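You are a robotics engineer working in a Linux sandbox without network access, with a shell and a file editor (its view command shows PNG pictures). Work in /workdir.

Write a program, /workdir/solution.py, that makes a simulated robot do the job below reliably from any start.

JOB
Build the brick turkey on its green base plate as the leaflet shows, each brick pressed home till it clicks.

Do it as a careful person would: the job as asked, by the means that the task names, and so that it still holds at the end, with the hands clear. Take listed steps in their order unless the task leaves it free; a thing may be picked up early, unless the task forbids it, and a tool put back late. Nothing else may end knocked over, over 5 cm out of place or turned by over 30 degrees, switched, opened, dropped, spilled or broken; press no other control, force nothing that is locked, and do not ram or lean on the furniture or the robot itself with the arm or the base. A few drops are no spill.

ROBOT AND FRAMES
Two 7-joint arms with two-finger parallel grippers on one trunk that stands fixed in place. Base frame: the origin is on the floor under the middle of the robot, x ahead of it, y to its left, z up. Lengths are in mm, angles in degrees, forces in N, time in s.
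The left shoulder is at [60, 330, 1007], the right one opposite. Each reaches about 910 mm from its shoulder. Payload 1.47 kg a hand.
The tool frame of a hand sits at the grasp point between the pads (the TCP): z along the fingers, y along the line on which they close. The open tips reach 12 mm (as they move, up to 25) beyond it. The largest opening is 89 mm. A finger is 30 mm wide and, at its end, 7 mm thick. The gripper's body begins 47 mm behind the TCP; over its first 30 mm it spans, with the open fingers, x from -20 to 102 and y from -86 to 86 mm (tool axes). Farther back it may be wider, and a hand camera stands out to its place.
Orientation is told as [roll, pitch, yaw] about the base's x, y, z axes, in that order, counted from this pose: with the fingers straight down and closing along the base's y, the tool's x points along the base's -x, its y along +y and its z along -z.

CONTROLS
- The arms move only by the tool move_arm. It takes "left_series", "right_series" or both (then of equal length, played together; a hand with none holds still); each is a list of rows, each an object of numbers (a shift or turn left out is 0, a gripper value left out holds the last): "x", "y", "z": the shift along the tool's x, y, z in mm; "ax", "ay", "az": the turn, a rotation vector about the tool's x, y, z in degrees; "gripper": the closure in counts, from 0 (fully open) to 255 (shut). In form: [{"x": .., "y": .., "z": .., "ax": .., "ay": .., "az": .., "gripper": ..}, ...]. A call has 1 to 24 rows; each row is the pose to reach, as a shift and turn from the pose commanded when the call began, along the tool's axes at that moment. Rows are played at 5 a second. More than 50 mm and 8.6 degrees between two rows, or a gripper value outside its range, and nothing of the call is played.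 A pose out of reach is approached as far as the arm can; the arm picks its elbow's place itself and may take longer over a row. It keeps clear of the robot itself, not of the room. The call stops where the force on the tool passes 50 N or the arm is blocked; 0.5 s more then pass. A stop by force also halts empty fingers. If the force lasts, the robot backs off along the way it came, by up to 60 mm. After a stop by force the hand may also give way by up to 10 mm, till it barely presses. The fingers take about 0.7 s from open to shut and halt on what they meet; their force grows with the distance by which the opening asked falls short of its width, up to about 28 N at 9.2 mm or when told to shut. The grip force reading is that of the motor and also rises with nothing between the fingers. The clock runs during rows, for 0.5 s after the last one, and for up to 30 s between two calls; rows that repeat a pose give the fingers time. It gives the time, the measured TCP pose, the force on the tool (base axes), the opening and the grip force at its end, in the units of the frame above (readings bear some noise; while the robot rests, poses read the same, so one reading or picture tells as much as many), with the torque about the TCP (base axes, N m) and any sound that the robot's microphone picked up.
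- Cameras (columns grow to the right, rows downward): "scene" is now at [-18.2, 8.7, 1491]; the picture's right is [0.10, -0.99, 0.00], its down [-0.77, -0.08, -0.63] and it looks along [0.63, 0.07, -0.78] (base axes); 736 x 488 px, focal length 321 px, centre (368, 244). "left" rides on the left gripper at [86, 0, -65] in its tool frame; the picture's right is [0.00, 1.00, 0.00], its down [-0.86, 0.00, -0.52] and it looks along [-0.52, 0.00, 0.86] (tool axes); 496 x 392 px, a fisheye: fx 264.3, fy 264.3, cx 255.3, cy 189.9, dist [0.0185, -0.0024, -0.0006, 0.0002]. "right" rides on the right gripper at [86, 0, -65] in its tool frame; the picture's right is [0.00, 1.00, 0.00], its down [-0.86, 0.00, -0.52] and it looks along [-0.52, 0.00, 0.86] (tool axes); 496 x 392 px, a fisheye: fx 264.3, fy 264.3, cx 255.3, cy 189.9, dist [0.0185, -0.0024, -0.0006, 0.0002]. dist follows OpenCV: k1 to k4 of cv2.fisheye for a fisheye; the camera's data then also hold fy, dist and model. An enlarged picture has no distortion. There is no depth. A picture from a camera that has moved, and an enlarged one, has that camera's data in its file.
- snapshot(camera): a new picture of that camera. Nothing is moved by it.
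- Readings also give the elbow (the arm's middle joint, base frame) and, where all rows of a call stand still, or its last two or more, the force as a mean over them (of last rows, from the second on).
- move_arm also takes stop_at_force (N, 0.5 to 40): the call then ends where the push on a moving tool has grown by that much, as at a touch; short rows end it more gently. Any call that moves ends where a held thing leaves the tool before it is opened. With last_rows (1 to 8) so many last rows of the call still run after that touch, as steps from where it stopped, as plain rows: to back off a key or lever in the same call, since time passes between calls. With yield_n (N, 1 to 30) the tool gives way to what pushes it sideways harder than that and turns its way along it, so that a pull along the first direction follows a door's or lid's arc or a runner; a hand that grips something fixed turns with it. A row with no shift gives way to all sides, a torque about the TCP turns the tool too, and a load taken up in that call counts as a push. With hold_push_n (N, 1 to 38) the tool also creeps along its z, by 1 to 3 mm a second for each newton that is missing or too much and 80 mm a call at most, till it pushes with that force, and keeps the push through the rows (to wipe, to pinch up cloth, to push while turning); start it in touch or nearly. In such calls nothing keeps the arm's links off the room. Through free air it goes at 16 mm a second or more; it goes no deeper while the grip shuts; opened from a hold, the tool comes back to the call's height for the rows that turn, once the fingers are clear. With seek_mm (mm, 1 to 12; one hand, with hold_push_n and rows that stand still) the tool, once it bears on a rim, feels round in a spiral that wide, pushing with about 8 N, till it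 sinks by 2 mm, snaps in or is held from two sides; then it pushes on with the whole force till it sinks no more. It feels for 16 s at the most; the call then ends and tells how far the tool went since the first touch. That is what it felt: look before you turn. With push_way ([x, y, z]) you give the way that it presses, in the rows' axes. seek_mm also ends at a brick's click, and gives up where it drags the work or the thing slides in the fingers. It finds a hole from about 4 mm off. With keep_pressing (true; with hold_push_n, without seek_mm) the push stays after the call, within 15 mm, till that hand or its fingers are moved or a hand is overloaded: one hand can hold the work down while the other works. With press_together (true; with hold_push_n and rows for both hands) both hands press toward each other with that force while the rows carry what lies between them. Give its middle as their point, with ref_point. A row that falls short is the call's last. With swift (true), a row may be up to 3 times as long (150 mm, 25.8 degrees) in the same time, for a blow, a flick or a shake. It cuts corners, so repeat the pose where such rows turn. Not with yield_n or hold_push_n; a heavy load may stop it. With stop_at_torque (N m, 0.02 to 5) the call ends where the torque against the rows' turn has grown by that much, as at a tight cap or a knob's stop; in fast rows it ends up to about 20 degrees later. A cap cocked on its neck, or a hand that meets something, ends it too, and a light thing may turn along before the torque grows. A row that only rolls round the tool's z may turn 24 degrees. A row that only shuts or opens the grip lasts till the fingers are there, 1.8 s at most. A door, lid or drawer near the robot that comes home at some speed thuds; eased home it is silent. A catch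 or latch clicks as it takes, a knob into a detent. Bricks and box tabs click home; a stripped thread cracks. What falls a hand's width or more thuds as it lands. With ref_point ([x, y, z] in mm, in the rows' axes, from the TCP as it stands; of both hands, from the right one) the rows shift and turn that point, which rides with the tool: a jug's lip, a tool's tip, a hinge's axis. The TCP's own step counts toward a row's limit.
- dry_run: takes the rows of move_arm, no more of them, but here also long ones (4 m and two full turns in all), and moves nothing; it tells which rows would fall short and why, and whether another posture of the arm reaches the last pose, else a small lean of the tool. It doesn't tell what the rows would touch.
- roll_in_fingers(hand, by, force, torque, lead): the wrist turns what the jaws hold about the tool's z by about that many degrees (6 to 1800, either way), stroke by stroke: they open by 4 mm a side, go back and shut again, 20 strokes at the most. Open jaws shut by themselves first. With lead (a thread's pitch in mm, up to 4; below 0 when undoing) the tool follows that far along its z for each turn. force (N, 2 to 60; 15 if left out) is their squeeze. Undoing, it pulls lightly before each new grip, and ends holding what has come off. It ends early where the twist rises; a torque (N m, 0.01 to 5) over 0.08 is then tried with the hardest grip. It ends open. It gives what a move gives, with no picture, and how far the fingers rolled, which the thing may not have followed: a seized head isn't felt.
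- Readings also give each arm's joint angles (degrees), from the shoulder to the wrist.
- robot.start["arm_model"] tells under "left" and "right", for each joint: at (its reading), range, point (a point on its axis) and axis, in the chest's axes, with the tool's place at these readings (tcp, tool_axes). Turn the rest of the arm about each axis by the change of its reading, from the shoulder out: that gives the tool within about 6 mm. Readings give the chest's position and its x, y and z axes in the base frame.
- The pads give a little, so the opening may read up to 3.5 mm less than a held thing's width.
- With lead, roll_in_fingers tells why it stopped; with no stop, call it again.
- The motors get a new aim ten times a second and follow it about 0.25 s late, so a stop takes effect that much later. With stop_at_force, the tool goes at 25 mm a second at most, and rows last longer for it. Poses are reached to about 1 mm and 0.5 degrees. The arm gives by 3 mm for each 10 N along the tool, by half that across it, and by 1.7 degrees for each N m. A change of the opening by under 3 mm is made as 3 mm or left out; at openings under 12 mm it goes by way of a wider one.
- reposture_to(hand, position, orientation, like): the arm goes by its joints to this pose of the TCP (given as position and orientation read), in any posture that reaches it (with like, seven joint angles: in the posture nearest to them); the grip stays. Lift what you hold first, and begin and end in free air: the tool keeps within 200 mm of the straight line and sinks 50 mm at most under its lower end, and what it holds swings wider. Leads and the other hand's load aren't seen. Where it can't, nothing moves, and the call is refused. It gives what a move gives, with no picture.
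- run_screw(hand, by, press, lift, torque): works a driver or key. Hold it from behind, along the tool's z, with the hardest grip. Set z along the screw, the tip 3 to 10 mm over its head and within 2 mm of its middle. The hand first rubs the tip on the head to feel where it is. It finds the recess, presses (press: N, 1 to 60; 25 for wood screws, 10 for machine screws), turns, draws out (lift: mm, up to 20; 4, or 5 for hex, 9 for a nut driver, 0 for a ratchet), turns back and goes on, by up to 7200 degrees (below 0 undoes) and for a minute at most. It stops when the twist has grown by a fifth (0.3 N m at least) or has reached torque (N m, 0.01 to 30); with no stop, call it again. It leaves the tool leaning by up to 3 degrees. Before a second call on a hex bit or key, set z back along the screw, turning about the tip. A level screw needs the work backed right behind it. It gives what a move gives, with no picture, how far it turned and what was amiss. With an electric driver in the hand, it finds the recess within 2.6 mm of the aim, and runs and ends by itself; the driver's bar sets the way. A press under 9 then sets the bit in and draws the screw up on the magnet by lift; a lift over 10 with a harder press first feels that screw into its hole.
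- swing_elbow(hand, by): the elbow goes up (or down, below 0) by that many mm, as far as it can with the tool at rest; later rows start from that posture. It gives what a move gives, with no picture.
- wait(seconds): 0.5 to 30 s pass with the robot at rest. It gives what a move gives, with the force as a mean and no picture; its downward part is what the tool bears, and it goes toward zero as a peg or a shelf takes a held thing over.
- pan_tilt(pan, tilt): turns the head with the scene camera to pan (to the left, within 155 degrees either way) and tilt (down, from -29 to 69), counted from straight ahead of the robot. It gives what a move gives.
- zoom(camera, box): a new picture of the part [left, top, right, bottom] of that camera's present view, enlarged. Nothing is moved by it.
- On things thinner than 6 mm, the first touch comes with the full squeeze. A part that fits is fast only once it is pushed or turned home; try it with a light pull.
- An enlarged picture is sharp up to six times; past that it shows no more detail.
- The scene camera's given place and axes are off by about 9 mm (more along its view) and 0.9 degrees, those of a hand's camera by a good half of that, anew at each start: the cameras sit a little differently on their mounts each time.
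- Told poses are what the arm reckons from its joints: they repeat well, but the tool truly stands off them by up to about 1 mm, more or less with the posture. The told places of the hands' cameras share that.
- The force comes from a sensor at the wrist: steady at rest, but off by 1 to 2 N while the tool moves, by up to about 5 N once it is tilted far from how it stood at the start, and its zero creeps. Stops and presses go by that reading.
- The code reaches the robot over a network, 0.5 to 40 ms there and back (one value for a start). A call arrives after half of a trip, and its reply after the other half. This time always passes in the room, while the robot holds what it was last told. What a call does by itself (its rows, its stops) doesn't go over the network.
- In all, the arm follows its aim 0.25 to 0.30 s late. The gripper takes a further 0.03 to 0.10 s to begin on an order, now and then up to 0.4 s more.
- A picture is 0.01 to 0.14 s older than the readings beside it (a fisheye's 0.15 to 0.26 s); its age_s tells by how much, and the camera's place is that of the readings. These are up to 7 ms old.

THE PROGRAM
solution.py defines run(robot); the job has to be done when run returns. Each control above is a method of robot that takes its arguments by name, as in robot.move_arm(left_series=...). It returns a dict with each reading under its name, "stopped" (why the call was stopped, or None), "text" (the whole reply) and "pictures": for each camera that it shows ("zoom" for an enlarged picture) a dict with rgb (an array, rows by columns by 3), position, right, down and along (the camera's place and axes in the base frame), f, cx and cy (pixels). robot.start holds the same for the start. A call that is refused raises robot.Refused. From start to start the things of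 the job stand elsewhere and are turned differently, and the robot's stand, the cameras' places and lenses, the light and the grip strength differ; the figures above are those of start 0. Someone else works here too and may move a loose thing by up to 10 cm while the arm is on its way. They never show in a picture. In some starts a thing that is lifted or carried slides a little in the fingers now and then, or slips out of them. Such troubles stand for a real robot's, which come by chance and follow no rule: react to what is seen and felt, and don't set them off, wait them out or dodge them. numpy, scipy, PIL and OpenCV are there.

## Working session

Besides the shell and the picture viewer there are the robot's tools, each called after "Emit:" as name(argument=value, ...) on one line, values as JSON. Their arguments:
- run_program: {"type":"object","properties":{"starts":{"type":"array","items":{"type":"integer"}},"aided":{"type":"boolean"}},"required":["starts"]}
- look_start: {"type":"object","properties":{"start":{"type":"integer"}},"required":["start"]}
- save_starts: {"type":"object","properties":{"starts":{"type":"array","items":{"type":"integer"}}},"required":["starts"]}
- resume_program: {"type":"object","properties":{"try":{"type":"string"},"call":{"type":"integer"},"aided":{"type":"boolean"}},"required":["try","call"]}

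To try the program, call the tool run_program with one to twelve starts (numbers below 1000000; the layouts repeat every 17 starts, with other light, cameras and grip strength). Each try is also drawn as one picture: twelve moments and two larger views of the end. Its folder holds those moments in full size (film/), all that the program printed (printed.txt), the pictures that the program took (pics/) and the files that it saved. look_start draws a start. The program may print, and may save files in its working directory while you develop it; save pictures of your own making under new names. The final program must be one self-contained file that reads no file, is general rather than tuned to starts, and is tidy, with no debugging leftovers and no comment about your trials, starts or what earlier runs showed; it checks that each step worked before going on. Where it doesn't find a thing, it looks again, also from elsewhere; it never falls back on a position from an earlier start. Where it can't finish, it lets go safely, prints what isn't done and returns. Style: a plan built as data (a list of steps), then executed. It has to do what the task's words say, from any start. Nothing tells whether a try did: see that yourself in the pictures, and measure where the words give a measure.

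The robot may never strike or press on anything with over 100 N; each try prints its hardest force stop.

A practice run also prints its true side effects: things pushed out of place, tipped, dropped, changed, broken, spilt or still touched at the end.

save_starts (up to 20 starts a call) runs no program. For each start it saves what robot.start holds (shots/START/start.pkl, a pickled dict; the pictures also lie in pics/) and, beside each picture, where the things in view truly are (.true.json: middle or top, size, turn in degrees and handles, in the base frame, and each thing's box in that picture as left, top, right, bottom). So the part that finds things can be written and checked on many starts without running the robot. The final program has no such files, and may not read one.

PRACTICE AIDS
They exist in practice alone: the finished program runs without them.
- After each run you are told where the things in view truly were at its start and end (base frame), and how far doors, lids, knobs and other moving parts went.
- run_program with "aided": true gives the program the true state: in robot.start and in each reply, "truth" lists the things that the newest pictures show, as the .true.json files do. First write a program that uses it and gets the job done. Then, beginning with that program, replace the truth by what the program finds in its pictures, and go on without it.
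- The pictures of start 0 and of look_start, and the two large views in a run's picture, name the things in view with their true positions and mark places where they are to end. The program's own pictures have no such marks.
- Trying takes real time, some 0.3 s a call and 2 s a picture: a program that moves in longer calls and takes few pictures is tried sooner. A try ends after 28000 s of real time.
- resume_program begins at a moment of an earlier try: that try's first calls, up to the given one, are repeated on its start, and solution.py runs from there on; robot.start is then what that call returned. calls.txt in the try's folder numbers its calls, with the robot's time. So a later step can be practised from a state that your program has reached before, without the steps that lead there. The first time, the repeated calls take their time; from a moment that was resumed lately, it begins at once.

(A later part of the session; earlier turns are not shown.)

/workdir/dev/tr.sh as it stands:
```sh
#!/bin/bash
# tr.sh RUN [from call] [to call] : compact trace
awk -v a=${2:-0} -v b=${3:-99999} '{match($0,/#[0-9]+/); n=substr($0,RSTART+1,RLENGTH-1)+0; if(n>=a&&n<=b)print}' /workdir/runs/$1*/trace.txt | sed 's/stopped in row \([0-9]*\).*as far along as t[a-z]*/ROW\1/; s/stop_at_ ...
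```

```bash
cd /workdir && W=170 dev/tr.sh 036_start100 20 70 | head -90
```

```text
[465 #21] spot green base plate 10 ('0.80 0.82', [0.2, 4.8, 10.0, -0.5, -0.8, 0.5], '[622.3 4.1 758.2] yaw 163.5 tilt [-0.4 -0.7]')
[465 #24] base [622.3 4.1 758.2] yaw 163.5 tilt [-0.4 -0.7] level 748.3445543253417 hints [array([693.41, 235.95]), array([694.41, 234.95])] doubt []
[465 #24] empty
[465 #24] survey
[465 #26] spot green base plate 10 ('0.80 0.82', [-0.3, -4.7, -10.0, 0.4, 0.7, -0.5], '[622. -0.7 748.2] yaw 163.0 tilt [-0. 0.]')
[465 #29] base [622. -0.7 748.2] yaw 163.0 tilt [-0. 0.] level 748.3445543253417 hints [] doubt []
[465 #29] loose yellow 2x3 plate [794.9 429.8 748.4] yaw 146.3 tilt [-0.1 -0.2]
[465 #29] loose yellow sloped brick [568.2 468.3 748.7] yaw -109.0 tilt [-0.6 -0.9]
[465 #29] loose brown 2x2 brick [741.2 205.6 748.7] yaw 89.7 tilt [-0.2 -1. ]
[465 #29] loose yellow sloped brick [762.7 268.1 748.8] yaw -159.9 tilt [-0.6 1.3]
[465 #29] loose red 2x2 brick [764.3 485.4 746.5] yaw 5.2 tilt [-18.5 -2.1]
[465 #29] loose black round brick [673.2 226.3 748.5] yaw -2.0 tilt [ 0. -0.6]
[465 #29] do step 7 (yellow sloped brick)
[465 #29] pick
[465 #29] way left yellow sloped brick [568.2 468.3 748.7] yaw -109.0 tilt [-0.6 -0.9] cost 616 opening 43.4
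[479 #30] move l 11 [567.3, 466.6, 825.2] [-0.8, 0.3, 70.8] F [-0.3, 0.3, -0.2] w 43.2 0.0 
[480 #32] spot yellow sloped brick 1 ('0.93 0.97', [0.2, -0.2, -0.5, -1.0, 0.6, -0.2], '[568.4 468.1 748.2] yaw -109.2 tilt [-1.7 -0.3]')
[481 #33] move l 1 [567.3, 467.0, 804.8] [-0.1, 0.1, 71.3] F [-0.4, 0.2, 0.0] w 43.2 0.0 
[483 #34] move l 5 {'stop': 5} [567.4, 467.0, 780.5] [-0.1, 0.1, 71.3] F [-0.2, 0.3, 0.0] w 43.2 0.0 
[484 #35] move l 1 [567.3, 467.0, 780.4] [-0.1, 0.1, 71.3] F [-0.3, 0.3, 0.1] w 31.6 27.2 
[484 #35] held [ 1.7 -0.4 -32.1] yaw 180.0 tilt [ 0.1 -0.1] [-22.3, 26.2, 7.5, 115.5, -5.0, 38.5, -120.4]
[484 #35] attach step 7 (yellow sloped brick)
[488 #36] move l 20 [662.1, -47.5, 880.9] [-0.2, 0.1, 163.0] F [-0.3, 0.3, -0.2] w 31.6 27.0 
[490 #38] spot yellow sloped brick 1 ('0.87 0.90', [1.3, 0.6, -0.2, 0.6, -2.0, -0.3], '[662. -45.9 848.7] yaw -17.3 tilt [ 0.7 -2. ]')
[490 #38] spot green base plate 10 ('0.80 0.86', [0.5, -0.0, -0.1, 0.1, 0.3, -0.0], '[622.6 -0.7 748.1] yaw 163.0 tilt [0.1 0.3]')
[490 #38] in hand [ 0.6 -1.1 -32.5] yaw 179.7 tilt [-1.1 1.6] rel [-2.54 -0.3 36.72 -1.26 1.83 -0.29]
[491 #39] move l 1 [661.0, -45.5, 876.9] [1.2, -1.6, 163.3] F [-0.3, 0.3, -0.4] w 31.6 27.3 
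[492 #40] move l 6 {'stop': 5.0} [661.0, -45.6, 877.1] [1.2, -1.5, 163.3] F [-0.2, 0.3, -0.2] w 31.6 27.2 
[492 #40] SHORT [-2.12 1.46 26.49 -0.21 -0.18 0.03] clock: 491.8 left_position: [661.0, -45.6, 877.1] left_orientation: [1.2, -1.5, 163.3] left_ft_force: [-0.2, 0.3, -0.2
[492 #40] SETBACK in attach the yellow sloped brick met something on its way down
[492 #40] empty
[493 #41] move l 1 [660.3, -45.8, 884.4] [1.2, -1.2, 163.3] F [-0.5, 0.6, -0.4] w 31.6 27.1 
[493 #41] set_down
[496 #42] move l 15 [645.1, 149.0, 800.4] [1.0, -1.4, -107.5] F [-0.3, 0.3, -0.4] w 31.6 27.1 
[499 #43] move l 9 {'stop': 3} [644.9, 148.3, 780.5] [1.1, -1.3, -107.5] F [-0.4, 0.5, 0.4] w 31.6 26.6 stopped in row 9 ( 
[500 #44] move l 1 [644.9, 148.3, 780.6] [1.1, -1.3, -107.5] F [-0.3, 0.4, 0.1] w 41.6 0.1 
[501 #45] move l 2 [644.4, 148.1, 825.1] [1.0, -1.3, -107.5] F [-0.2, 0.4, -0.5] w 41.6 0.0 
[501 #45] survey
[506 #46] move l 20 [285.3, 500.2, 989.3] [-0.2, 0.4, 127.8] F [-0.2, 0.4, -0.3] w 41.6 0.2 
[506 #47] move l 1 [260.3, 499.3, 999.3] [0.2, 0.1, 119.8] F [-0.6, 0.6, -0.9] w 41.6 0.0 
[509 #50] spot green base plate 10 ('0.80 0.83', [-0.6, 0.1, 0.1, -0.1, -0.1, -0.0], '[622. -0.7 748.1] yaw 163.0 tilt [-0. 0.1]')
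[509 #53] base [622. -0.7 748.1] yaw 163.0 tilt [-0. 0.1] level 748.3445543253417 hints [] doubt []
[509 #53] loose yellow 2x3 plate [794.9 429.8 748.4] yaw 146.3 tilt [-0. -0.1]
[509 #53] loose brown 2x2 brick [741.3 205.6 748.6] yaw -0.3 tilt [-0.1 -1. ]
[509 #53] loose yellow sloped brick [644.7 147.1 748.5] yaw 72.2 tilt [ 0.2 -0.3]
[509 #53] loose yellow sloped brick [762.8 267.9 748.8] yaw -159.8 tilt [-0.6 1.3]
[509 #53] loose red 2x2 brick [764.2 485.3 746.5] yaw 5.2 tilt [-18.6 -2.1]
[509 #53] loose black round brick [673.1 226.4 748.5] yaw -2.1 tilt [ 0. -0.7]
[509 #53] do step 7 (yellow sloped brick)
[509 #53] pick
[509 #53] way left yellow sloped brick [644.7 147.1 748.5] yaw 72.2 tilt [ 0.2 -0.3] cost 717 opening 43.4
[519 #54] move l 20 [644.8, 149.5, 854.9] [0.4, 0.1, -107.6] F [-0.5, 0.1, -0.5] w 41.6 0.2 
[520 #55] move l 1 [644.8, 149.0, 825.3] [0.3, 0.1, -107.7] F [-0.3, 0.7, -0.5] w 41.6 0.1 
[521 #57] spot yellow sloped brick 1 ('0.94 0.97', [0.2, -0.3, -0.5, 0.1, 0.2, 0.1], '[644.9 146.8 748. ] yaw 72.3 tilt [ 0.3 -0.2]')
[522 #58] move l 1 [644.9, 148.1, 805.8] [0.0, -0.2, -107.7] F [-0.5, 0.2, -0.1] w 41.6 0.0 
[524 #59] move l 6 {'stop': 5} [645.7, 148.5, 780.6] [0.0, -0.1, -107.7] F [-0.3, 0.2, -0.3] w 41.6 0.1 
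[525 #60] move l 1 [645.7, 148.6, 780.8] [0.0, -0.1, -107.7] F [-0.3, 0.2, -0.2] w 31.6 26.8 
[525 #60] held [ 1.8 -0.3 -32.5] yaw 180.0 tilt [0. 0.1] [-0.6, 42.7, 22.3, 90.7, -19.3, 50.4, 101.0]
[525 #60] attach step 7 (yellow sloped brick)
[530 #61] move l 18 [662.8, -47.1, 882.0] [0.0, -0.2, 163.0] F [-0.5, 0.3, -0.2] w 31.6 26.4 
[531 #63] spot yellow sloped brick 1 ('0.83 0.92', [0.0, 1.1, -0.4, -0.2, -0.3, 0.1], '[661.1 -45.2 849.2] yaw -16.9 tilt [-0.2 -0.2]')
[531 #63] spot green base plate 10 ('0.77 0.80', [0.6, -0.0, 0.3, 0.1, 0.3, -0.1], '[622.7 -0.7 748.5] yaw 162.9 tilt [0.1 0.3]')
[531 #63] in hand [ 2.2 -1.3 -32.8] yaw 180.0 tilt [0. 0.1] rel [-1.3 -0.74 36.82 0.01 0.04 0.03]
[532 #64] move l 1 [663.7, -47.9, 878.7] [0.0, -0.2, 163.0] F [-0.5, 0.2, -0.6] w 31.6 26.6 
[534 #65] move l 6 {'stop': 5.0} [663.6, -48.1, 850.8] [0.0, -0.2, 163.0] F [-0.3, 0.5, -0.4] w 31.6 27.0 
[535 #66] move l 2 [661.0, -47.4, 851.5] [0.0, -0.2, 163.0] F [-0.4, 0.4, -0.3] w 31.6 27.0 
[535 #66] settled [0.23 0.18 6.42 0.01 0.04 0.03]
[536 #67] move l 7 {'stop': 2.5} [661.2, -47.2, 847.9] [0.0, -0.2, 163.0] F [-0.4, 0.2, 0.1] w 31.6 26.6 stopped in row 5 ( 
[536 #67] TOUCH [ 0.09 -0.07 2.82 0.01 0.04 0.03]
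[541 #68] move l 20 {'stop': 19} [660.9, -46.1, 844.8] [0.1, 0.0, 163.2] F [-0.5, 0.8, 0.4] w 31.6 26.8 stopped in row 20 {'heard': 'click'}
[541 #68] PRESSED step 7 (yellow sloped brick) grip click True [ 0.58 -0.97 -0.29 0.11 0.24 0.23]
[542 #69] move l 1 [660.7, -45.1, 844.8] [0.0, 0.0, 163.2] F [-0.2, 0.3, -0.2] w 39.7 0.0 
[543 #70] move l 1 [660.3, -44.8, 882.9] [0.1, 0.0, 163.1] F [-0.9, -0.3, -1.6] w 39.7 0.1 
[543 #70] drive_home
[543 #70] home True 10 10
[543 #70] do step 7 (yellow sloped brick)
[543 #70] pick
[543 #70] way left yellow sloped brick [762.8 267.9 748.8] yaw -159.8 tilt [-0.6 1.3] cost 73 opening 43.4
```

```bash
cd /workdir && cat src/60_build.py
```

```text
# ---------------------------------------------------------------- building

EASY_RADIUS, EASY_GAP = 640.0, 140.0
ATTEMPTS = 8
TURNS = sorted(range(-150, 181, 30), key=abs)
ASIDE, HOVER, DRIFT = 2.5, STUD_H + 2, 0.15
PRESS_OFFSETS = (0, 6, -6)
LOOK_OPENING = 45.0
HAND_CAMERA_SPREAD = (6, 6, 10, 0.6, 0.6, 0.6)
SCENE_CAMERA_SPREAD = (9, 9, 20, 1, 1, 1)


def box_round(centre, reach):
    return np.asarray(centre) + np.array(list(product(*[(-r, r) for r in reach])))


class Builder:
    def __init__(self, robot):
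        self.robot, self.bench = robot, Bench()
        self.arms = [Arm(robot, side, self.bench) for side in ("left", "right")]
        self.scene_correction = None
        self.todo, self.done, self.setbacks = [], [], 0
        self.random = np.random.default_rng(0)

    # ------------------------------------------------------------ looking

    def scene_view(self, centre, reach):
        lens = self.robot.start["pictures"]["scene"]
        correction = np.eye(4) if self.scene_correction is None else self.scene_correction
        points = centre + np.array([(reach[0], 0, 0), (-reach[0], 0, 0), (0, reach[1], 0), (0, -reach[1], 0)])
        return View(zoom(self.robot, "scene", lens, camera_frame(lens) @ correction, points), correction)

    def survey(self, wanted):
        """Finds the mat, the model and the wanted bricks, with the arms out of the way.
        Gives the model's sighting."""
        bench = self.bench
        for arm in sorted(self.arms, key=lambda arm: -arm.read("position")[2]):
            arm.park()
        near = bench.find_mat(self.scene_view((600, 0, bench.level), (400, 800)))
        sighting = bench.find_model(self.scene_view(near, (150, 150)), near)
        if self.scene_correction is None:
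            bench.level = bench.base[2, 3]
        middle = np.r_[bench.mat.mean(axis=0), bench.level]
        centres = [middle + [20, y, 8] for y in (-360, 0, 360)]
        bench.find_loose([Chart(self.scene_view(c, (240, 260)), c, (260, 260)) for c in centres], wanted)
        return sighting

    def missing(self):
        return Counter(step.kind for step in self.todo) - Counter(brick.kind for brick in self.bench.loose)

    def search(self):
        """Looks for missing bricks with the hands' cameras: where the survey left hints, from all
        sides of the model, then all over the mat. Failing that, it takes the doubtful ones.
        After several setbacks, it doubts what the survey has seen of the step's brick, too."""
        bench = self.bench
        if self.setbacks > 2:
            bench.doubtful += [brick for brick in bench.loose if brick.kind is self.todo[0].kind]
            bench.loose = [brick for brick in bench.loose if brick not in bench.doubtful]
        stations = [(place, 0) for place in bench.hints]
        stations += [(bench.base[:2, 3], twist) for twist in (0, 120, -120)]
        stations += [(place, 0) for place in sorted(bench.places(-60, 170), key=lambda place: place[1])]
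        for place, twist in stations:
            if not self.missing():
                break
            arm = min(self.arms, key=lambda arm: arm.radius(place))
            self.engage(arm)
            radius, azimuth = arm.polar(pose((*place, 0)))[:2]
            for reach in np.arange(radius, 300, -10):
                hand = arm.from_polar((reach, azimuth, bench.level + 200, twist, 0, 0, 0))
                if arm.reaches(hand) and bench.room_to_clutter(hand) > 20:
                    arm.travel(hand, MAX_OPENING)
                    view = arm.look(box_round((*place, bench.level), (120, 120, 0)))
                    bench.find_stray(view, place, self.missing(), arm.blinds())
                    break
        for brick in bench.doubtful:
            if self.missing()[brick.kind] and not bench.collides(brick):
                bench.loose.append(brick)
        if self.missing():
            bench.mirages.clear()

    def engage(self, arm):
        """Makes this the arm at work."""
        for other in self.arms:
            if other is not arm:
                other.park()
        if not arm.calibrated:
            self.calibrate_hand(arm)

    def calibrate_scene(self):
        """Finds how the head's camera sits, from where a hand finds the base plate, which has to
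        stay put meanwhile."""
        bench = self.bench
        before = self.survey([])
        self.calibrate_hand(min(self.arms, key=lambda arm: arm.radius(bench.base[:3, 3])))
        known = bench.base
        after = self.survey([])
        if norm((after.frame - before.frame)[:2, 3]) > 5:
            for arm in self.arms:
                arm.calibrated = False
            raise Setback("the base plate was moved")
        if abs(wrapped(yaw_of(known) - yaw_of(after.frame))) > 90:
            known = known @ pose(yaw=180)
        self.scene_correction = calibrate([after], known, [0.1] * 6, SCENE_CAMERA_SPREAD)[0]
        bench.level = known[2, 3]

    def calibrate_hand(self, arm):
        """Finds how the hand's camera sits, from three views of the model. The first hand also feels
        how high the model stands."""
        bench, sightings, first = self.bench, [], self.scene_correction is None

        def go(inward, sideways, twist, height):
            radius, azimuth = arm.polar(bench.base)[:2]
            arm.travel(arm.from_polar((min(radius, 710) - inward, azimuth + np.degrees(sideways / radius),
                                       bench.top + height, twist, 0, 0, 0)), MAX_OPENING)

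        stations = ((30, -30, -90), (50, 0, 0), (30, 30, 90))[::arm.sign]
        if first:
            go(*stations[0], 160)
            self.find_level(arm)
        for station in stations:
            go(*station, 95)
            sightings.append(self.sight_model(arm, 30, (10, 10, 10, 2, 2, 5)))
            bench.base = sightings[-1].frame
        bench.base = pose(np.mean([s.frame[:3, 3] for s in sightings], axis=0), yaw_of(bench.base))
        if first:
            bench.level = bench.base[2, 3] + self.touch_model(arm, PITCH / 2)
            arm.move(raised(arm.hand, 50))
        correction, base, misfit = calibrate(sightings, levelled(bench.base, bench.level),
                                             (20, 20, 0.01, 0.01, 0.01, 10), HAND_CAMERA_SPREAD)
        if misfit > 4:
            raise Setback("the views of the base plate disagree")
        arm.correction, arm.calibrated, bench.base = correction, True, base

    def find_level(self, arm):
        """Finds the plate at any height near that which the head's camera gave."""
        bench = self.bench
        view = arm.look(box_round(bench.base[:3, 3], (110, 110, 0)))
        sightings = [spot(view, bench.built, turned(raised(bench.base, height), (0, -4, 4)), 60,
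                          (10, 10, 15, 2, 2, 5), arm.blinds()) for height in range(-60, 61, 20)]
        best = max(filter(None, sightings), key=lambda sighting: sighting.support, default=None)
        if best is None:
            raise Setback("the base plate isn't where it was")
        bench.base, bench.level = best.frame, best.frame[2, 3]

    def sight_model(self, arm, radius, spread, view=None, blinds=()):
        bench = self.bench
        view = view or arm.look(box_round(bench.base[:3, 3], (75, 75, 0)))
        guesses = turned(bench.base, (0, -4, 4) if radius > 10 else (0,))
        sighting = spot(view, bench.built, guesses, radius, spread, arm.blinds() + list(blinds))
        if sighting is None:
            raise Setback("the model isn't where it was")
        return sighting

    def locate_model(self, arm, radius, view=None, blinds=()):
        bench = self.bench
        sighting = self.sight_model(arm, radius, (5, 5, 1, 0.5, 0.5, 5), view, blinds)
        bench.base = sighting.steadied(levelled(bench.base, bench.level), np.inf)

    def touch_model(self, arm, aside=0.0):
        """Sets the shut fingertips amid the studs in the middle of the model, in front of its tail, or half
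        a pitch aside, right on one. Gives how much higher than expected they met it."""
        bench = self.bench
        height = max(place[2, 3] + kind.height for kind, place in bench.built if place[1, 3] < PITCH)
        hand = bench.base @ pose((aside, aside, height + STUD_H + tip_length(0)), *FRONT)
        if len(bench.built) > 1:
            hand = hand @ pose((-PITCH / 2, 0, 0))
        else:
            radius, azimuth, height = arm.polar(hand)[:3]
            twist = np.clip(arm.polar(arm.hand)[3], -90, 90)
            hand = arm.from_polar((min(radius, 712), azimuth, height, twist, 0, 0, 0))
        arm.travel(raised(hand, 30), 0)
        if not arm.feel(raised(hand, -25), force=3, step=3):
            raise Setback("the fingers didn't meet the model")
        return arm.hand[2, 3] - hand[2, 3]

    # ------------------------------------------------------------ choosing grips

    def pick_cost(self, arm, brick, frame, grip):
        """What it costs this arm to take the brick so, and the opening to come with; None if it can't.
        After setbacks the cost is partly chance, so that other ways get tried."""
        bench, hand = self.bench, frame @ grip.frame
        if tilt_of(hand) > 35 or not (arm.reaches(hand) and arm.reaches(raised(hand, LOOK_HEIGHT))):
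            return None
        opening = min(grip.width + 12, MAX_OPENING)
        if bench.leeway(hand, opening, brick) < 3.5:
            opening = min(grip.width + 7, MAX_OPENING)
            if bench.leeway(hand, opening, brick) < 2:
                return None
        twist = arm.polar(hand)[3]
        cost = abs(twist - arm.polar(arm.hand)[3]) + 8 * max(0, abs(twist) - 130) + 200 * arm.parked
        cost += 5 * max(0, 25 - arm.slack(hand)) + 20 * max(0, 20 - bench.room_to_clutter(hand, opening))
        cost += 50 * max(0, 8 - bench.room(hand, grip.width + 12, brick))
        return cost + self.random.uniform(0, 300 * max(0, self.setbacks - 1)), opening

    def ways(self, step, bricks):
        """The ways to take one of the bricks straight to its place, best first."""
        ways = []
        for arm, grip in product(self.arms, grips_for(step)):
            goal = self.bench.base @ step.place @ grip.frame
            if not arm.reaches(raised(goal, 30)):
                continue
            for brick in bricks:
                for frame in symmetries(brick):
                    if pick := self.pick_cost(arm, brick, frame, grip):
                        turn = abs(arm.polar(goal)[3] - arm.polar(frame @ grip.frame)[3])
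                        stretch = 10 * max(0, 35 - arm.slack(goal)) + 8 * max(0, abs(arm.polar(goal)[3]) - 130)
                        ways.append(Way(pick[0] + turn + stretch, arm, brick, frame, grip, pick[1]))
        return sorted(ways, key=lambda way: way.cost)

    def usable(self, brick, frame, step):
        """Whether the step could be done with the brick if it lay in this pose."""
        brick.frame, actual = frame, brick.frame
        ways = self.ways(step, [brick])
        brick.frame = actual
        return bool(ways)

    def ways_to_move(self, brick):
        """The best way to take the brick for each arm and each direction of the fingers, best first."""
        best = {}
        for (grip, cost), arm in product(sorted(grips_to_move(brick), key=lambda pair: pair[1]), self.arms):
            key = (arm, *grip.frame[:3, 1].round())
            limit = best[key].cost if key in best else np.inf
            if cost < limit and (pick := self.pick_cost(arm, brick, brick.frame, grip)) and cost + pick[0] < limit:
                best[key] = Way(cost + pick[0], arm, brick, brick.frame, grip, pick[1])
        return sorted(best.values(), key=lambda way: way.cost)

    # ------------------------------------------------------------ taking and moving bricks

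    def look_closely(self, way):
        """Goes over the brick, and gives its pose as the hand's camera sees it; None if it lies
        quite otherwise than was thought."""
        bench, arm, brick, frame = self.bench, way.arm, way.brick, way.frame
        for _ in range(3):
            arm.travel(raised(frame @ way.grip.frame, LOOK_HEIGHT), way.opening)
            view = arm.look(box_round(brick.centre, (brick.kind.radius + 22,) * 2 + (12,)))
            guesses = turned(frame, (0, -8, 8)) + ([levelled(frame, frame[2, 3])] if tilt_of(frame) < 35 else [])
            blinds = arm.blinds() + bench.model_blinds()
            sighting = spot(view, [(brick.kind, np.eye(4))], guesses, 20, (8, 8, 4, 6, 6, 10), blinds)
            if (sighting is None or sighting.support < CLEARLY_SEEN) and bench.reconsider(view, brick, blinds):
                return None
            if sighting is None:
                bench.dismiss(brick)
                raise Setback(f"the {brick.kind.name} isn't where it was")
            change = difference(sighting.frame, frame)
            frame = brick.frame = sighting.frame
            if norm(change[:3]) < 12 and norm(change[3:]) < 10:
                break
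        brick.frame = sighting.steadied(levelled(frame, bench.level), 3, 2)
        return brick.frame

    def pick(self, way):
        """Takes the brick, unless a close look shows that this way won't do; returns whether it did.
        Where the fingertips have to be low, they first feel for what the brick lies on."""
        arm, brick, grip = way.arm, way.brick, way.grip
        self.engage(arm)
        if (frame := self.look_closely(way)) is None:
            return False
        hand = frame @ grip.frame
        if self.bench.leeway(hand, way.opening, brick) < 0.5 or arm.slack(hand) < 0:
            return False
        tips = min(apply(hand, solid.corners)[:, 2].min() for solid in hand_solids(round(way.opening)))
        gap = min(tips - brick.bottom, self.bench.room_below(hand, way.opening))
        low = gap < 4
        arm.move(hand @ pose((0, 0, 25)))
        if arm.feel(hand @ pose((0, 0, -(gap + TOUCH_DEPTH) * low)), force=3 if low else 5, step=3 if low else 5):
            rise = arm.hand[2, 3] + max(gap, 1) * low - hand[2, 3]
            if rise > 3:
                raise Setback(f"the fingers met something beside the {brick.kind.name}")
            hand, frame = raised(hand, rise), raised(frame, rise * low)
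        arm.settle(hand, (0.8, 0.6 if low else 2))
        if arm.grip(0) > grip.width + 3.5:
            arm.grip(way.opening)
            arm.move(raised(arm.hand, 1.5))
            arm.grip(0)
        if abs(arm.read("width") - grip.width) > 3.5:
            arm.grip(max(way.opening, arm.read("width") + 6))
            raise Setback(f"the fingers didn't close on the {brick.kind.name}")
        self.bench.loose.remove(brick)
        arm.held = Brick(brick.kind, inv(arm.hand) @ frame)
        return True

    def free_places(self, arm, brick, keep_clear=()):
        """Places on the mat where the brick has room all round, the best first."""
        bench = self.bench
        places = bench.places(45, 24)
        gaps = cdist(places, [bench.base[:2, 3], *keep_clear]).min(axis=1) - BASE.radius - 10
< truncated lines 289-302 >
...m(way.grip.tilt) > 5
            yaw = yaw_of(brick.frame @ way.grip.frame) - yaw_of(pose(tilt=way.grip.tilt) @ way.grip.frame)
            turns = TURNS[::-1] if falls_back(brick.kind, way.grip.tilt) else TURNS
            for place, turn in product(self.free_places(arm, brick, keep_clear), turns):
                frame = resting(brick.kind, np.r_[place, bench.level], yaw + turn, way.grip.tilt)
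                hand = frame @ way.grip.frame
                if (arm.reaches(raised(hand, LOOK_HEIGHT)) and bench.room(hand, way.opening, brick) > 6
                        and bench.room_to_clutter(hand) > 20
                        and (tipping or not step or self.usable(brick, frame, step))):
                    if self.pick(way):
                        self.set_down(arm, frame)
                        if tipping:
                            self.get_bearings()
                    return True
        return False

    def set_down(self, arm, frame):
        """Puts the held brick on the mat in this pose."""
        hand = frame @ inv(arm.held.frame)
        arm.travel(raised(hand, 20))
        arm.feel(raised(hand, -6), force=3, step=3)
        arm.let_go(10)
        arm.move(raised(arm.hand, LOOK_HEIGHT))

    # ------------------------------------------------------------ bringing the model near

    def strain(self, sites, arms, place):
        """By how much the model at these sites would be too near the leaflet, or that place on it too far
        from one of the arms, to build at ease."""
        offset = (self.bench.base @ place - self.bench.base)[:2, 3]
        gaps = cdist(sites, self.bench.clutter[:, :2]).min(axis=1, initial=np.inf)
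        radii = np.max([arm.radius(sites + offset) for arm in arms], axis=0)
        return np.maximum(radii - EASY_RADIUS, EASY_GAP - gaps).clip(0)

    def bring_near(self, arms, place, least_gain):
        """Slides the model over the mat to where these arms work at ease at that place on it, clearing
        its way first. Returns False if too little would be gained."""
        bench = self.bench
        here, sites = bench.base[:2, 3], bench.places(70, 12)
        strains = self.strain(sites, arms, place)
        if self.strain(here[None], arms, place)[0] < strains.min() + least_gain:
            return False
        sites = sites[strains < strains.min() + 5]

        def in_the_way(site):
            corners = apply(bench.base, BASE.body.corners)
            swept = Solid(np.r_[corners - 30 * UP, corners + np.r_[site - here, 60], corners + 60 * UP,
                                corners + np.r_[site - here, -30]])
            return [b for b in bench.loose if swept.distance(apply(b.frame, b.kind.surface)).min() < 15]

        site = min(sites, key=lambda site: norm(site - here) + 100 * len(in_the_way(site)))
        for _ in range(len(bench.loose)):
            if not any(self.relocate(brick, keep_clear=np.linspace(here, site, 5)) for brick in in_the_way(site)):
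                break
        arm = min(self.arms, key=lambda arm: arm.radius([here, site]).max())
        self.engage(arm)
        if abs(self.touch_model(arm)) > STUD_H + 2.5:
            raise Setback("the fingers didn't meet the model")
        start = arm.hand
        arm.play([start] * 4 + line(start, pose((*(site - here), 0)) @ start, 6), hold_push_n=8)
        bench.base = pose((*(arm.hand - start)[:2, 3], 0)) @ bench.base
        arm.move(raised(arm.hand, 60), MAX_OPENING)
        self.locate_model(arm, 30)
        bench.place_model(bench.base)
        return True

    # ------------------------------------------------------------ attaching a brick

    def measure(self, arm, step, guesses, radius):
        """Finds the step's brick and the model in one picture. Gives the brick's sighting, or None."""
        bench, kind = self.bench, step.kind
        around = box_round((bench.base @ step.place)[:3, 3], (55, 55, 0))
        view = arm.look(np.r_[around, apply(guesses[0], kind.hull)])
        brick = spot(view, [(kind, np.eye(4))], guesses, 8, (3, 3, 3, 3, 3, 3), arm.blinds())
        needed = FAIRLY_SEEN if arm.held and self.setbacks < 3 else BARELY_SEEN
        if brick is None or max(brick.support, brick.body_support) < needed:
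            return None
        self.locate_model(arm, radius, view, [(kind, brick.frame)])
        return brick

    def measure_held(self, arm, step):
        """Measures the model and the held brick, which may have slid or turned between the pads."""
        slides = [pose((0, 0, z), tilt=(0, turn, 0)) for z in (0, -3, 3, -7) for turn in (0, -7, 7, -15, 15)]
        middle = pose(arm.held.centre)
        guesses = [arm.hand @ middle @ slide @ inv(middle) @ arm.held.frame for slide in slides]
        if (sighting := self.measure(arm, step, guesses, 24)) is None:
            raise Setback(f"the {step.kind.name} isn't seen between the fingers")
        arm.held.frame = inv(arm.hand) @ sighting.steadied(arm.hand @ arm.held.frame, 2)

    def misplacement(self, step, frame):
        """How far a brick in this pose is from its place: (sideways, upward)."""
        offset = (inv(self.bench.base @ step.place) @ frame)[:3, 3]
        return norm(offset[:2]), offset[2]

    def over(self, arm, step, height, aside):
        """The hand's pose that has the held brick this high over its place."""
        offset = pose((*(aside * np.array(step.away)), height))
        return self.bench.base @ offset @ step.place @ inv(arm.held.frame)

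    def line_up(self, arm, step):
        """Brings the held brick down beside its neighbours, and sets it on its studs. Where it is
        in line with them, it comes to rest a mm below their tops."""
        bench = self.bench
        clear = max(bench.top - (bench.base @ step.place)[2, 3], STUD_H) + 14
        arm.travel(self.over(arm, step, clear, ASIDE))
        for _ in range(3):
            self.measure_held(arm, step)
            change = difference(self.over(arm, step, clear, ASIDE), arm.hand)
            if norm(change[:3]) < 5 and norm(change[3:]) < 3:
                break
            arm.move(self.over(arm, step, clear, ASIDE))
        arm.follow(line(arm.aim, self.over(arm, step, clear - 4, ASIDE)))
        if arm.feel(self.over(arm, step, HOVER, ASIDE), step=5):
            raise Setback(f"the {step.kind.name} met something on its way down")
        hover = pose(DRIFT * arm.inward) @ self.over(arm, step, HOVER, 0.1)
        for tries_left in (3, 2, 1, 0):
            arm.settle(hover, (0.35, 2), arm.held.frame[:3, 3])
            if not arm.feel(raised(arm.hand, -10), force=2.5, step=1.5):
                raise Setback(f"there is nothing under the {step.kind.name}")
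            sideways, upward = self.misplacement(step, arm.hand @ arm.held.frame)
            if sideways < (0.85 if upward < STUD_H - 0.7 else 0.55) or not tries_left:
                return
            arm.follow([raised(hover, 4), hover])

    def attach(self, arm, step):
        """Presses the held brick onto its place and lets go."""
        self.line_up(arm, step)
        arm.press(step.force)
        arm.let_go(8)
        arm.move(raised(arm.hand, 40))

    # ------------------------------------------------------------ pressing bricks home

    def in_place(self, step, brick):
        """Whether this is the step's brick, and seems to sit in its place."""
        changes = [difference(frame, self.bench.base @ step.place) for frame in symmetries(brick)]
        return brick.kind is step.kind and any(norm(c[:3]) < 9 and norm(c[3:]) < 12 for c in changes)

    def drive_home(self, step, brick):
        """Until the brick has clicked, looks how it sits and presses it with the fingertips: in the middle,
        then on either side, in case it is cocked. Returns False if it is off its studs and has to be
        taken again; one that is on them would lift the model."""
        bench = self.bench
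        for aside in (*PRESS_OFFSETS, 0, None):
            if bench.home > len(self.done):
                break
            if (presser := self.presser(step, brick)) is None:
                raise Setback(f"no hand can press the {step.kind.name}")
            arm, turn = presser
            arm.travel(raised(self.over_top(step, turn, 0), 20), LOOK_OPENING)
            seat = bench.base @ step.place
            if (sighting := self.measure(arm, step, [seat, raised(seat, STUD_H)], 8)) is None:
                bench.loose.remove(brick)
                raise Setback(f"the {step.kind.name} isn't where it was put")
            brick.frame = sighting.frame
            sideways, upward = self.misplacement(step, brick.frame)
            if upward > 2 and (sideways > 1 or aside is None):
                return False
            if aside is not None:
                self.press_top(arm, self.over_top(step, turn, aside), step.force)
        return True

    def over_top(self, step, turn, aside):
        """The hand's pose that has the shut fingertips just over the step's brick. A slope is pressed
        on its ridge, with their edge, since a press on its studs leaves it cocked."""
        height = step.kind.height + 2 * STUD_H + 4 + tip_length(0)
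        if step.kind.form == "slope":
            middle = apply(step.place, (FINGER_WIDTH / 2 - 1.7, 0, height))
        else:
            middle = step.place[:3, 3] + (*step.hand_shift, height)
        return pose(apply(self.bench.base, middle), yaw_of(self.bench.base) + turn) @ pose((0, aside, 0))

    def presser(self, step, brick=None):
        """Engages an arm that can press on the step's brick, and gives it with its hand's turn over the
        plate; None if the brick's top is covered or out of reach."""
        def effort(option):
            arm, turn = option
            return arm.parked, abs(wrapped(yaw_of(self.bench.base) + turn - yaw_of(arm.hand)))

        for arm, turn in sorted(product(self.arms, step.hand_turns), key=effort):
            tips = self.over_top(step, turn, 0)
            if arm.reaches(tips) and self.bench.room(raised(tips, -5), 0, brick) > 0:
                self.engage(arm)
                return arm, turn
        return None

    @staticmethod
    def press_top(arm, tips, force):
        """Presses with the shut fingertips on what lies just under that pose."""
        arm.travel(raised(tips, 20))
        arm.grip(0)
        arm.move(tips)
        arm.settle(tips, (0.7, 2))
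        arm.feel(raised(tips, -18), force=3, step=2)
        arm.press(force)
        arm.move(raised(tips, 20))

    def firm_up(self):
        """While a built brick hasn't clicked, or has popped loose, presses all over the model."""
        for aside, step in product(PRESS_OFFSETS, reversed(self.done)):
            if self.bench.home < len(self.done) and (presser := self.presser(step)):
                arm, turn = presser
                self.press_top(arm, self.over_top(step, turn, aside), step.force)

    # ------------------------------------------------------------ the whole job

    def make_way(self, step, bricks):
        """Moves one of the bricks, the model or a neighbour of the bricks, so that one of them can be
        taken to its place."""
        def distance(other):
            return min(norm(other.centre - brick.centre) for brick in bricks)

        places = [brick.centre[:2] for brick in bricks]
        nearest = min(self.arms, key=lambda arm: arm.radius(places).min())
        neighbours = sorted((b for b in self.bench.loose if 0 < distance(b) < 110), key=distance)
        if not (any(self.relocate(b, step) for b in bricks) or self.bring_near([nearest], step.place, 45)
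                or any(self.relocate(b, keep_clear=places) for b in neighbours)):
            for brick in bricks:
                self.bench.dismiss(brick)
            raise Setback(f"no {step.kind.name} can be taken")

    def do(self, step):
        """Puts the step's brick on the model, after clearing away what is in the way."""
        bench = self.bench
        for _ in range(12):
            for brick in bench.loose:
                if self.in_place(step, brick) and self.drive_home(step, brick):
                    bench.loose.remove(brick)
                    bench.built.append((step.kind, step.place))
                    return
            if not self.done:
                self.bring_near(self.arms, np.eye(4), 18)
            if any(self.relocate(b) for b in bench.loose if b.kind is not step.kind and bench.on_model(b)):
                continue
            bricks = [brick for brick in bench.loose if brick.kind is step.kind]
            bricks = [brick for brick in bricks if bench.on_model(brick)] or bricks
            if not bricks:
                raise Setback(f"no {step.kind.name} is in view")
            if not (ways := self.ways(step, bricks)):
                self.make_way(step, bricks)
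            elif self.pick(ways[0]):
                self.attach(ways[0].arm, step)
        raise Setback(f"the {step.kind.name} doesn't go on")

    def empty_hands(self):
        """Lifts the hands clear, and puts down what they still hold."""
        for arm in self.arms:
            if arm.parked:
                continue
            arm.play(line(arm.hand, arm.lifted(arm.hand)))
            if arm.held and arm.read("width") > 5:
                place = self.free_places(arm, arm.carried(arm.hand))[0]
                hand = arm.from_polar((*arm.polar(pose((*place, 0)))[:3], 90, 0, 0, 0))
                self.set_down(arm, pose((*place, self.bench.level), yaw_of(hand @ arm.held.frame)))
            arm.held = None

    def get_bearings(self):
        self.empty_hands()
        if self.scene_correction is None:
            self.calibrate_scene()
        self.survey([step.kind for step in self.todo])
        self.search()

    def build(self, plan):
        """Does the steps in their order. After a trouble, which includes a picture or a reading that
        makes no sense, it looks at everything anew and tries the step again."""
        troubles = (Setback, self.robot.Refused, ValueError, IndexError, cv2.error)
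        self.todo = list(plan)
        while self.todo and self.setbacks < ATTEMPTS:
            step = self.todo[0]
            try:
                if self.setbacks or self.scene_correction is None:
                    self.get_bearings()
                self.do(step)
                self.done.append(self.todo.pop(0))
                self.setbacks = 0
                self.firm_up()
            except troubles as trouble:
                print(f"{step}: {trouble}")
                self.setbacks += 1
        for action in (self.empty_hands, *(arm.park for arm in self.arms)):
            with suppress(*troubles):
                action()
        left = [str(step) for step in self.todo]
        if (loose := len(self.done) - self.bench.home) > 0:
            left.append(f"pressing {loose} of the bricks home")
        print("Not done: " + ", ".join(left) if left else "The turkey is built.")


def run(robot):
    Builder(robot).build(PLAN)
```

```bash
cd /workdir && ls -d */ | head -30; ls runs 2>/dev/null | tail -5; cat dev/tr.sh; cat src/50_arm.py
```

```text
__pycache__/
dev/
pics/
runs/
shots/
src/
start0/
034_start99
035_start100
035_start102
035_start98
036_start100
#!/bin/bash
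# tr.sh RUN [from call] [to call] : compact trace
awk -v a=${2:-0} -v b=${3:-99999} '{match($0,/#[0-9]+/); n=substr($0,RSTART+1,RLENGTH-1)+0; if(n>=a&&n<=b)print}' /workdir/runs/$1*/trace.txt | sed 's/stopped in row \([0-9]*\).*as far along as t[a-z]*/ROW\1/; s/stop_at_force/stop/; s/hold_push_n/push/; s/  */ /g' | cut -c1-${W:-200}


# ---------------------------------------------------------------- the arms

SHOULDER = np.array([60.0, 330.0, 1007.0])
ARM_LENGTH, WRIST_OFFSET, HAND_LENGTH = 648.0, 76.0, 247.0
TWIST_LIMIT = 162.0
PARK, PARK_YAW, PARK_JOINTS = (260.0, 500.0, 1000.0), 120.0, [-40, -45, 0, 147, 0, 78, -100]
MAX_OPENING, FINGER_WIDTH = 89.0, 30.0
ARM_STIFFNESS, PRESS_SLANT = 1.25, 0.22
ROW_SHIFT, ROW_TURN, ROWS_PER_CALL = 44.0, 8.0, 20
TOOL_AXES = np.diag([-1.0, 1.0, -1.0, 1.0])


class Setback(Exception):
    """Something didn't go as meant, so the step has to begin anew."""


def tip_length(opening):
    """How far the fingertips reach beyond the TCP."""
    return np.interp(opening, (0, 19, 31, 40, 50, 65, 75, 89), (24.2, 24.9, 24.6, 24.1, 22.8, 19.7, 17.1, 11.9))


@cache
def hand_solids(opening):
    """The gripper's shape in the hand frame: camera and body, fingers, knuckles."""
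    tip, pad = -tip_length(opening), opening / 2
    finger = [(pad, tip), (pad + 7, tip), (pad + 11, tip + 36), (pad, tip + 36)]
    knuckle = [(pad, tip + 36), (pad + 20, tip + 36), (pad + 42, tip + 55), (pad + 42, 120), (0, 120)]
    return [Solid.box((-105, 20), (-42, 42), (47, 300)), Solid.box((-50, 50), (-50, 50), (77, 300))] + [
        Solid([(x, side * y, z) for x in (-half, half) for y, z in shape])
        for shape, half in ((finger, FINGER_WIDTH / 2), (knuckle, 20)) for side in (1, -1)]


def line(start, goal, step=ROW_SHIFT):
    """The rows of a straight move."""
    change = difference(goal, start)
    count = int(np.ceil(max(norm(change[:3]) / step, norm(change[3:]) / ROW_TURN, 0.5)))
    return [nudged(start, change * (i + 1) / count) for i in range(count)]


def zoom(robot, camera, lens, frame, points):
    """An enlarged picture of the part of the camera's view that holds the points."""
    local = apply(inv(frame), points)
    aside = norm(local[:, :2], axis=1, keepdims=True) + 1e-9
    angle = np.arctan2(aside, local[:, 2:])
    spread = angle if lens.get("model") == "fisheye" else np.tan(angle.clip(0, 1.4))
    pixels = [lens["cx"], lens["cy"]] + lens["f"] * spread * local[:, :2] / aside
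    size = np.array(lens["rgb"].shape[1::-1])
    low, high = pixels.min(axis=0).clip(0, size - 40), pixels.max(axis=0).clip(40, size)
    return robot.zoom(camera=camera, box=[float(v) for v in (*low, *high)])["pictures"]["zoom"]


class Arm:
    """One arm. Its hand frame sits at the TCP, with z up along the fingers, y along the line on
    which they close, and the camera on the -x side."""

    def __init__(self, robot, side, bench):
        self.robot, self.side, self.bench, self.readings = robot, side, bench, robot.start
        self.sign = 1 if side == "left" else -1
        self.shoulder = SHOULDER * [1, self.sign, 1]
        self.lens = robot.start["pictures"][side]
        self.mount = inv(self.hand) @ camera_frame(self.lens)
        self.correction = np.eye(4)
        self.calibrated = self.parked = False
        self.aim, self.held = self.hand, None

    def read(self, name):
        return self.readings[f"{self.side}_{name}"]

    @property
    def hand(self):
        frame = pose(self.read("position"))
        frame[:3, :3] = Rotation.from_euler("xyz", self.read("orientation"), degrees=True).as_matrix()
        return frame

    @property
    def inward(self):
        """The level direction from the hand toward the shoulder."""
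        return np.r_[-heading(self.polar(self.aim)[1]), 0]

    def polar(self, hand):
        """A pose as seen from the shoulder: radius, azimuth, height, the wrist's twist from the
        middle of its range, and the lean as a rotation vector."""
        out = hand[:2, 3] - self.shoulder[:2]
        azimuth, yaw = np.degrees(np.arctan2(out[1], out[0])), yaw_of(hand)
        lean = difference(hand, pose(yaw=yaw))[3:]
        return np.r_[norm(out), azimuth, hand[2, 3], wrapped(yaw - azimuth - 180), lean]

    def from_polar(self, values):
        radius, azimuth, height, twist, *lean = values
        return pose((*(self.shoulder[:2] + radius * heading(azimuth)), height), azimuth + twist + 180, lean)

    def slack(self, hand):
        """How much farther than this pose the arm could stretch."""
        wrist = apply(hand, (0, 0, HAND_LENGTH)) - self.shoulder
        along = wrist @ hand[:3, 2]
        return ARM_LENGTH - np.hypot(along, norm(wrist - along * hand[:3, 2]) - WRIST_OFFSET)

    def radius(self, place):
        return norm(np.asarray(place)[..., :2] - self.shoulder[:2], axis=-1)

    def reaches(self, hand):
        """A hand that leans far has to point away from the shoulder, and not be close to it."""
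        slack, twist = self.slack(hand), abs(self.polar(hand)[3])
        return slack > 3 and twist < TWIST_LIMIT and (tilt_of(hand) < 35 or twist < 45 and slack < 330)

    def note(self, readings, aim):
        """Takes in a reply, and keeps track of the commanded pose, from which rows are counted.
        The arm reaches that pose only roughly, so the readings correct it only bit by bit."""
        self.readings = readings
        sounds = str(readings.get("heard"))
        self.bench.home += sounds.count("click") - sounds.count("pop")
        miss = difference(self.hand, aim)
        pushing, astray = norm(self.read("ft_force")) > 5, norm(miss[:3]) > 2.5 or norm(miss[3:]) > 1.3
        self.aim = nudged(aim, miss * (0 if pushing else 1 if astray else 0.2))

    def play(self, poses, opening=None, **options):
        """Moves the hand through the poses. Returns why it stopped early or fell short, if it did."""
        self.parked = False
        grip = {} if opening is None else {"gripper": round(255 * (1 - opening / MAX_OPENING))}
        for first in range(0, len(poses), ROWS_PER_CALL):
            batch, back = poses[first:][:ROWS_PER_CALL], TOOL_AXES @ inv(self.aim)
            changes = [difference(back @ goal @ TOOL_AXES, np.eye(4)) for goal in batch]
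            rows = [dict(zip(("x", "y", "z", "ax", "ay", "az"), map(float, c)), **grip) for c in changes]
            self.readings = self.robot.move_arm(**{f"{self.side}_series": rows}, **options)
            if stopped := self.readings["stopped"]:
                way, made = difference(batch[-1], self.aim), difference(self.hand, self.aim)
                self.note(self.readings, nudged(self.aim, way * (made[:3] @ way[:3]) / (way[:3] @ way[:3] + 1e-6)))
                return stopped
            self.note(self.readings, batch[-1])
            if norm(difference(self.aim, batch[-1])[:3]) > 12:
                return "the arm fell short"
        return None

    def follow(self, poses, opening=None):
        """Like play, where nothing should be in the way."""
        if stopped := self.play(poses, opening):
            raise Setback(stopped)

    def move(self, goal, opening=None):
        self.follow(line(self.aim, goal), opening)

    def feel(self, goal, force=5.0, step=4.0):
        """Moves slowly toward the goal. Returns whether the hand met something on the way."""
        return bool(self.play(line(self.aim, goal, step), stop_at_force=force))

    def press(self, force):
        """Pushes down till the force is reached, slanting toward the shoulder, since the arm
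        gives way outward."""
        way = (PRESS_SLANT * self.inward - UP) * (force / ARM_STIFFNESS + 8)
        if not self.play([pose(way * (i + 1) / ROWS_PER_CALL) @ self.aim for i in range(ROWS_PER_CALL)],
                         stop_at_force=force):
            self.move(self.hand)

    def settle(self, goal, tolerances, point=(0, 0, 0)):
        """Comes down on the goal afresh until that point of the hand is within the tolerances
        (sideways, in height) of its place, since the arm doesn't make steps under a mm."""
        for _ in range(5):
            miss = apply(goal, point) - apply(self.hand, point)
            if norm(miss[:2]) < tolerances[0] and abs(miss[2]) < tolerances[1]:
                return
            self.follow([raised(goal, 4), goal])

    def grip(self, opening):
        self.follow([self.hand], opening)
        return self.read("width")

    def carried(self, hand):
        """The held brick, with the hand in this pose."""
        return Brick(self.held.kind, hand @ self.held.frame)

    def let_go(self, play):
        """Opens the fingers by this much, and gives the brick that they held."""
        brick, self.held = self.carried(self.hand), None
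        self.bench.loose.append(brick)
        self.grip(min(self.read("width") + play, MAX_OPENING))
        return brick

    def lifted(self, hand):
        """The pose, raised if need be, so that the fingers and what they hold clear everything."""
        lowest = min(hand[2, 3] - 34, self.carried(hand).bottom if self.held else np.inf)
        return raised(hand, max(0, self.bench.cruise(hand[:2, 3]) - lowest))

    def travel(self, goal, opening=None):
        """Goes round the shoulder to the goal, over what lies on the table and short of what stands behind."""
        start, end = self.polar(self.aim), self.polar(goal)
        wrist = self.sign * self.read("joint angles")[6]
        start[3] = wrist + wrapped(start[3] - wrist)
        change = end - start
        shift = norm([change[0], np.radians(change[1]) * max(start[0], end[0]), change[2]])
        turn = np.hypot(change[1] + change[3], norm(change[4:]))
        if shift < 15 and turn < 15:
            return self.move(goal, opening)
        poses = [self.aim]
        for part in np.linspace(0, 1, 2 + int(max(shift / ROW_SHIFT, turn / ROW_TURN))):
            values = start + part * change
            while 0 < part < 1 and self.bench.room_to_clutter(self.from_polar(values)) < 15:
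                values[0] -= 10
            while self.slack(way := self.lifted(self.from_polar(values))) < 2 and values[0] > 500:
                values[0] -= 3
            if part > 0:
                poses += line(poses[-1], way, ROW_SHIFT + 2)
            elif way[2, 3] > poses[-1][2, 3] + 3:
                poses += line(poses[-1], way) + [way]
        if poses[-1][2, 3] > goal[2, 3] + 1:
            poses += [poses[-1]] + line(poses[-1], goal)
        self.follow(poses[1:], opening)

    def park(self):
        """Takes the arm out of the way, and its elbow back up."""
        if self.parked:
            return
        position, yaw = np.array(PARK) * [1, self.sign, 1], PARK_YAW * self.sign
        self.travel(pose(position, yaw))
        if abs(self.read("joint angles")[2]) > 15:
            with suppress(self.robot.Refused):
                self.note(self.robot.reposture_to(hand=self.side, position=position.tolist(),
                                                  orientation=[0, 0, yaw], like=PARK_JOINTS), pose(position, yaw))
        self.parked = True

    def look(self, points):
        self.note(self.robot.wait(seconds=0.5), self.aim)
        frame = self.hand @ self.mount @ self.correction
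        return View(zoom(self.robot, self.side, self.lens, frame, points), self.correction)

    def blinds(self):
        """The parts of the gripper that can get in the camera's way."""
        return [(solid, self.hand) for solid in hand_solids(round(self.read("width")))[2:]]
```

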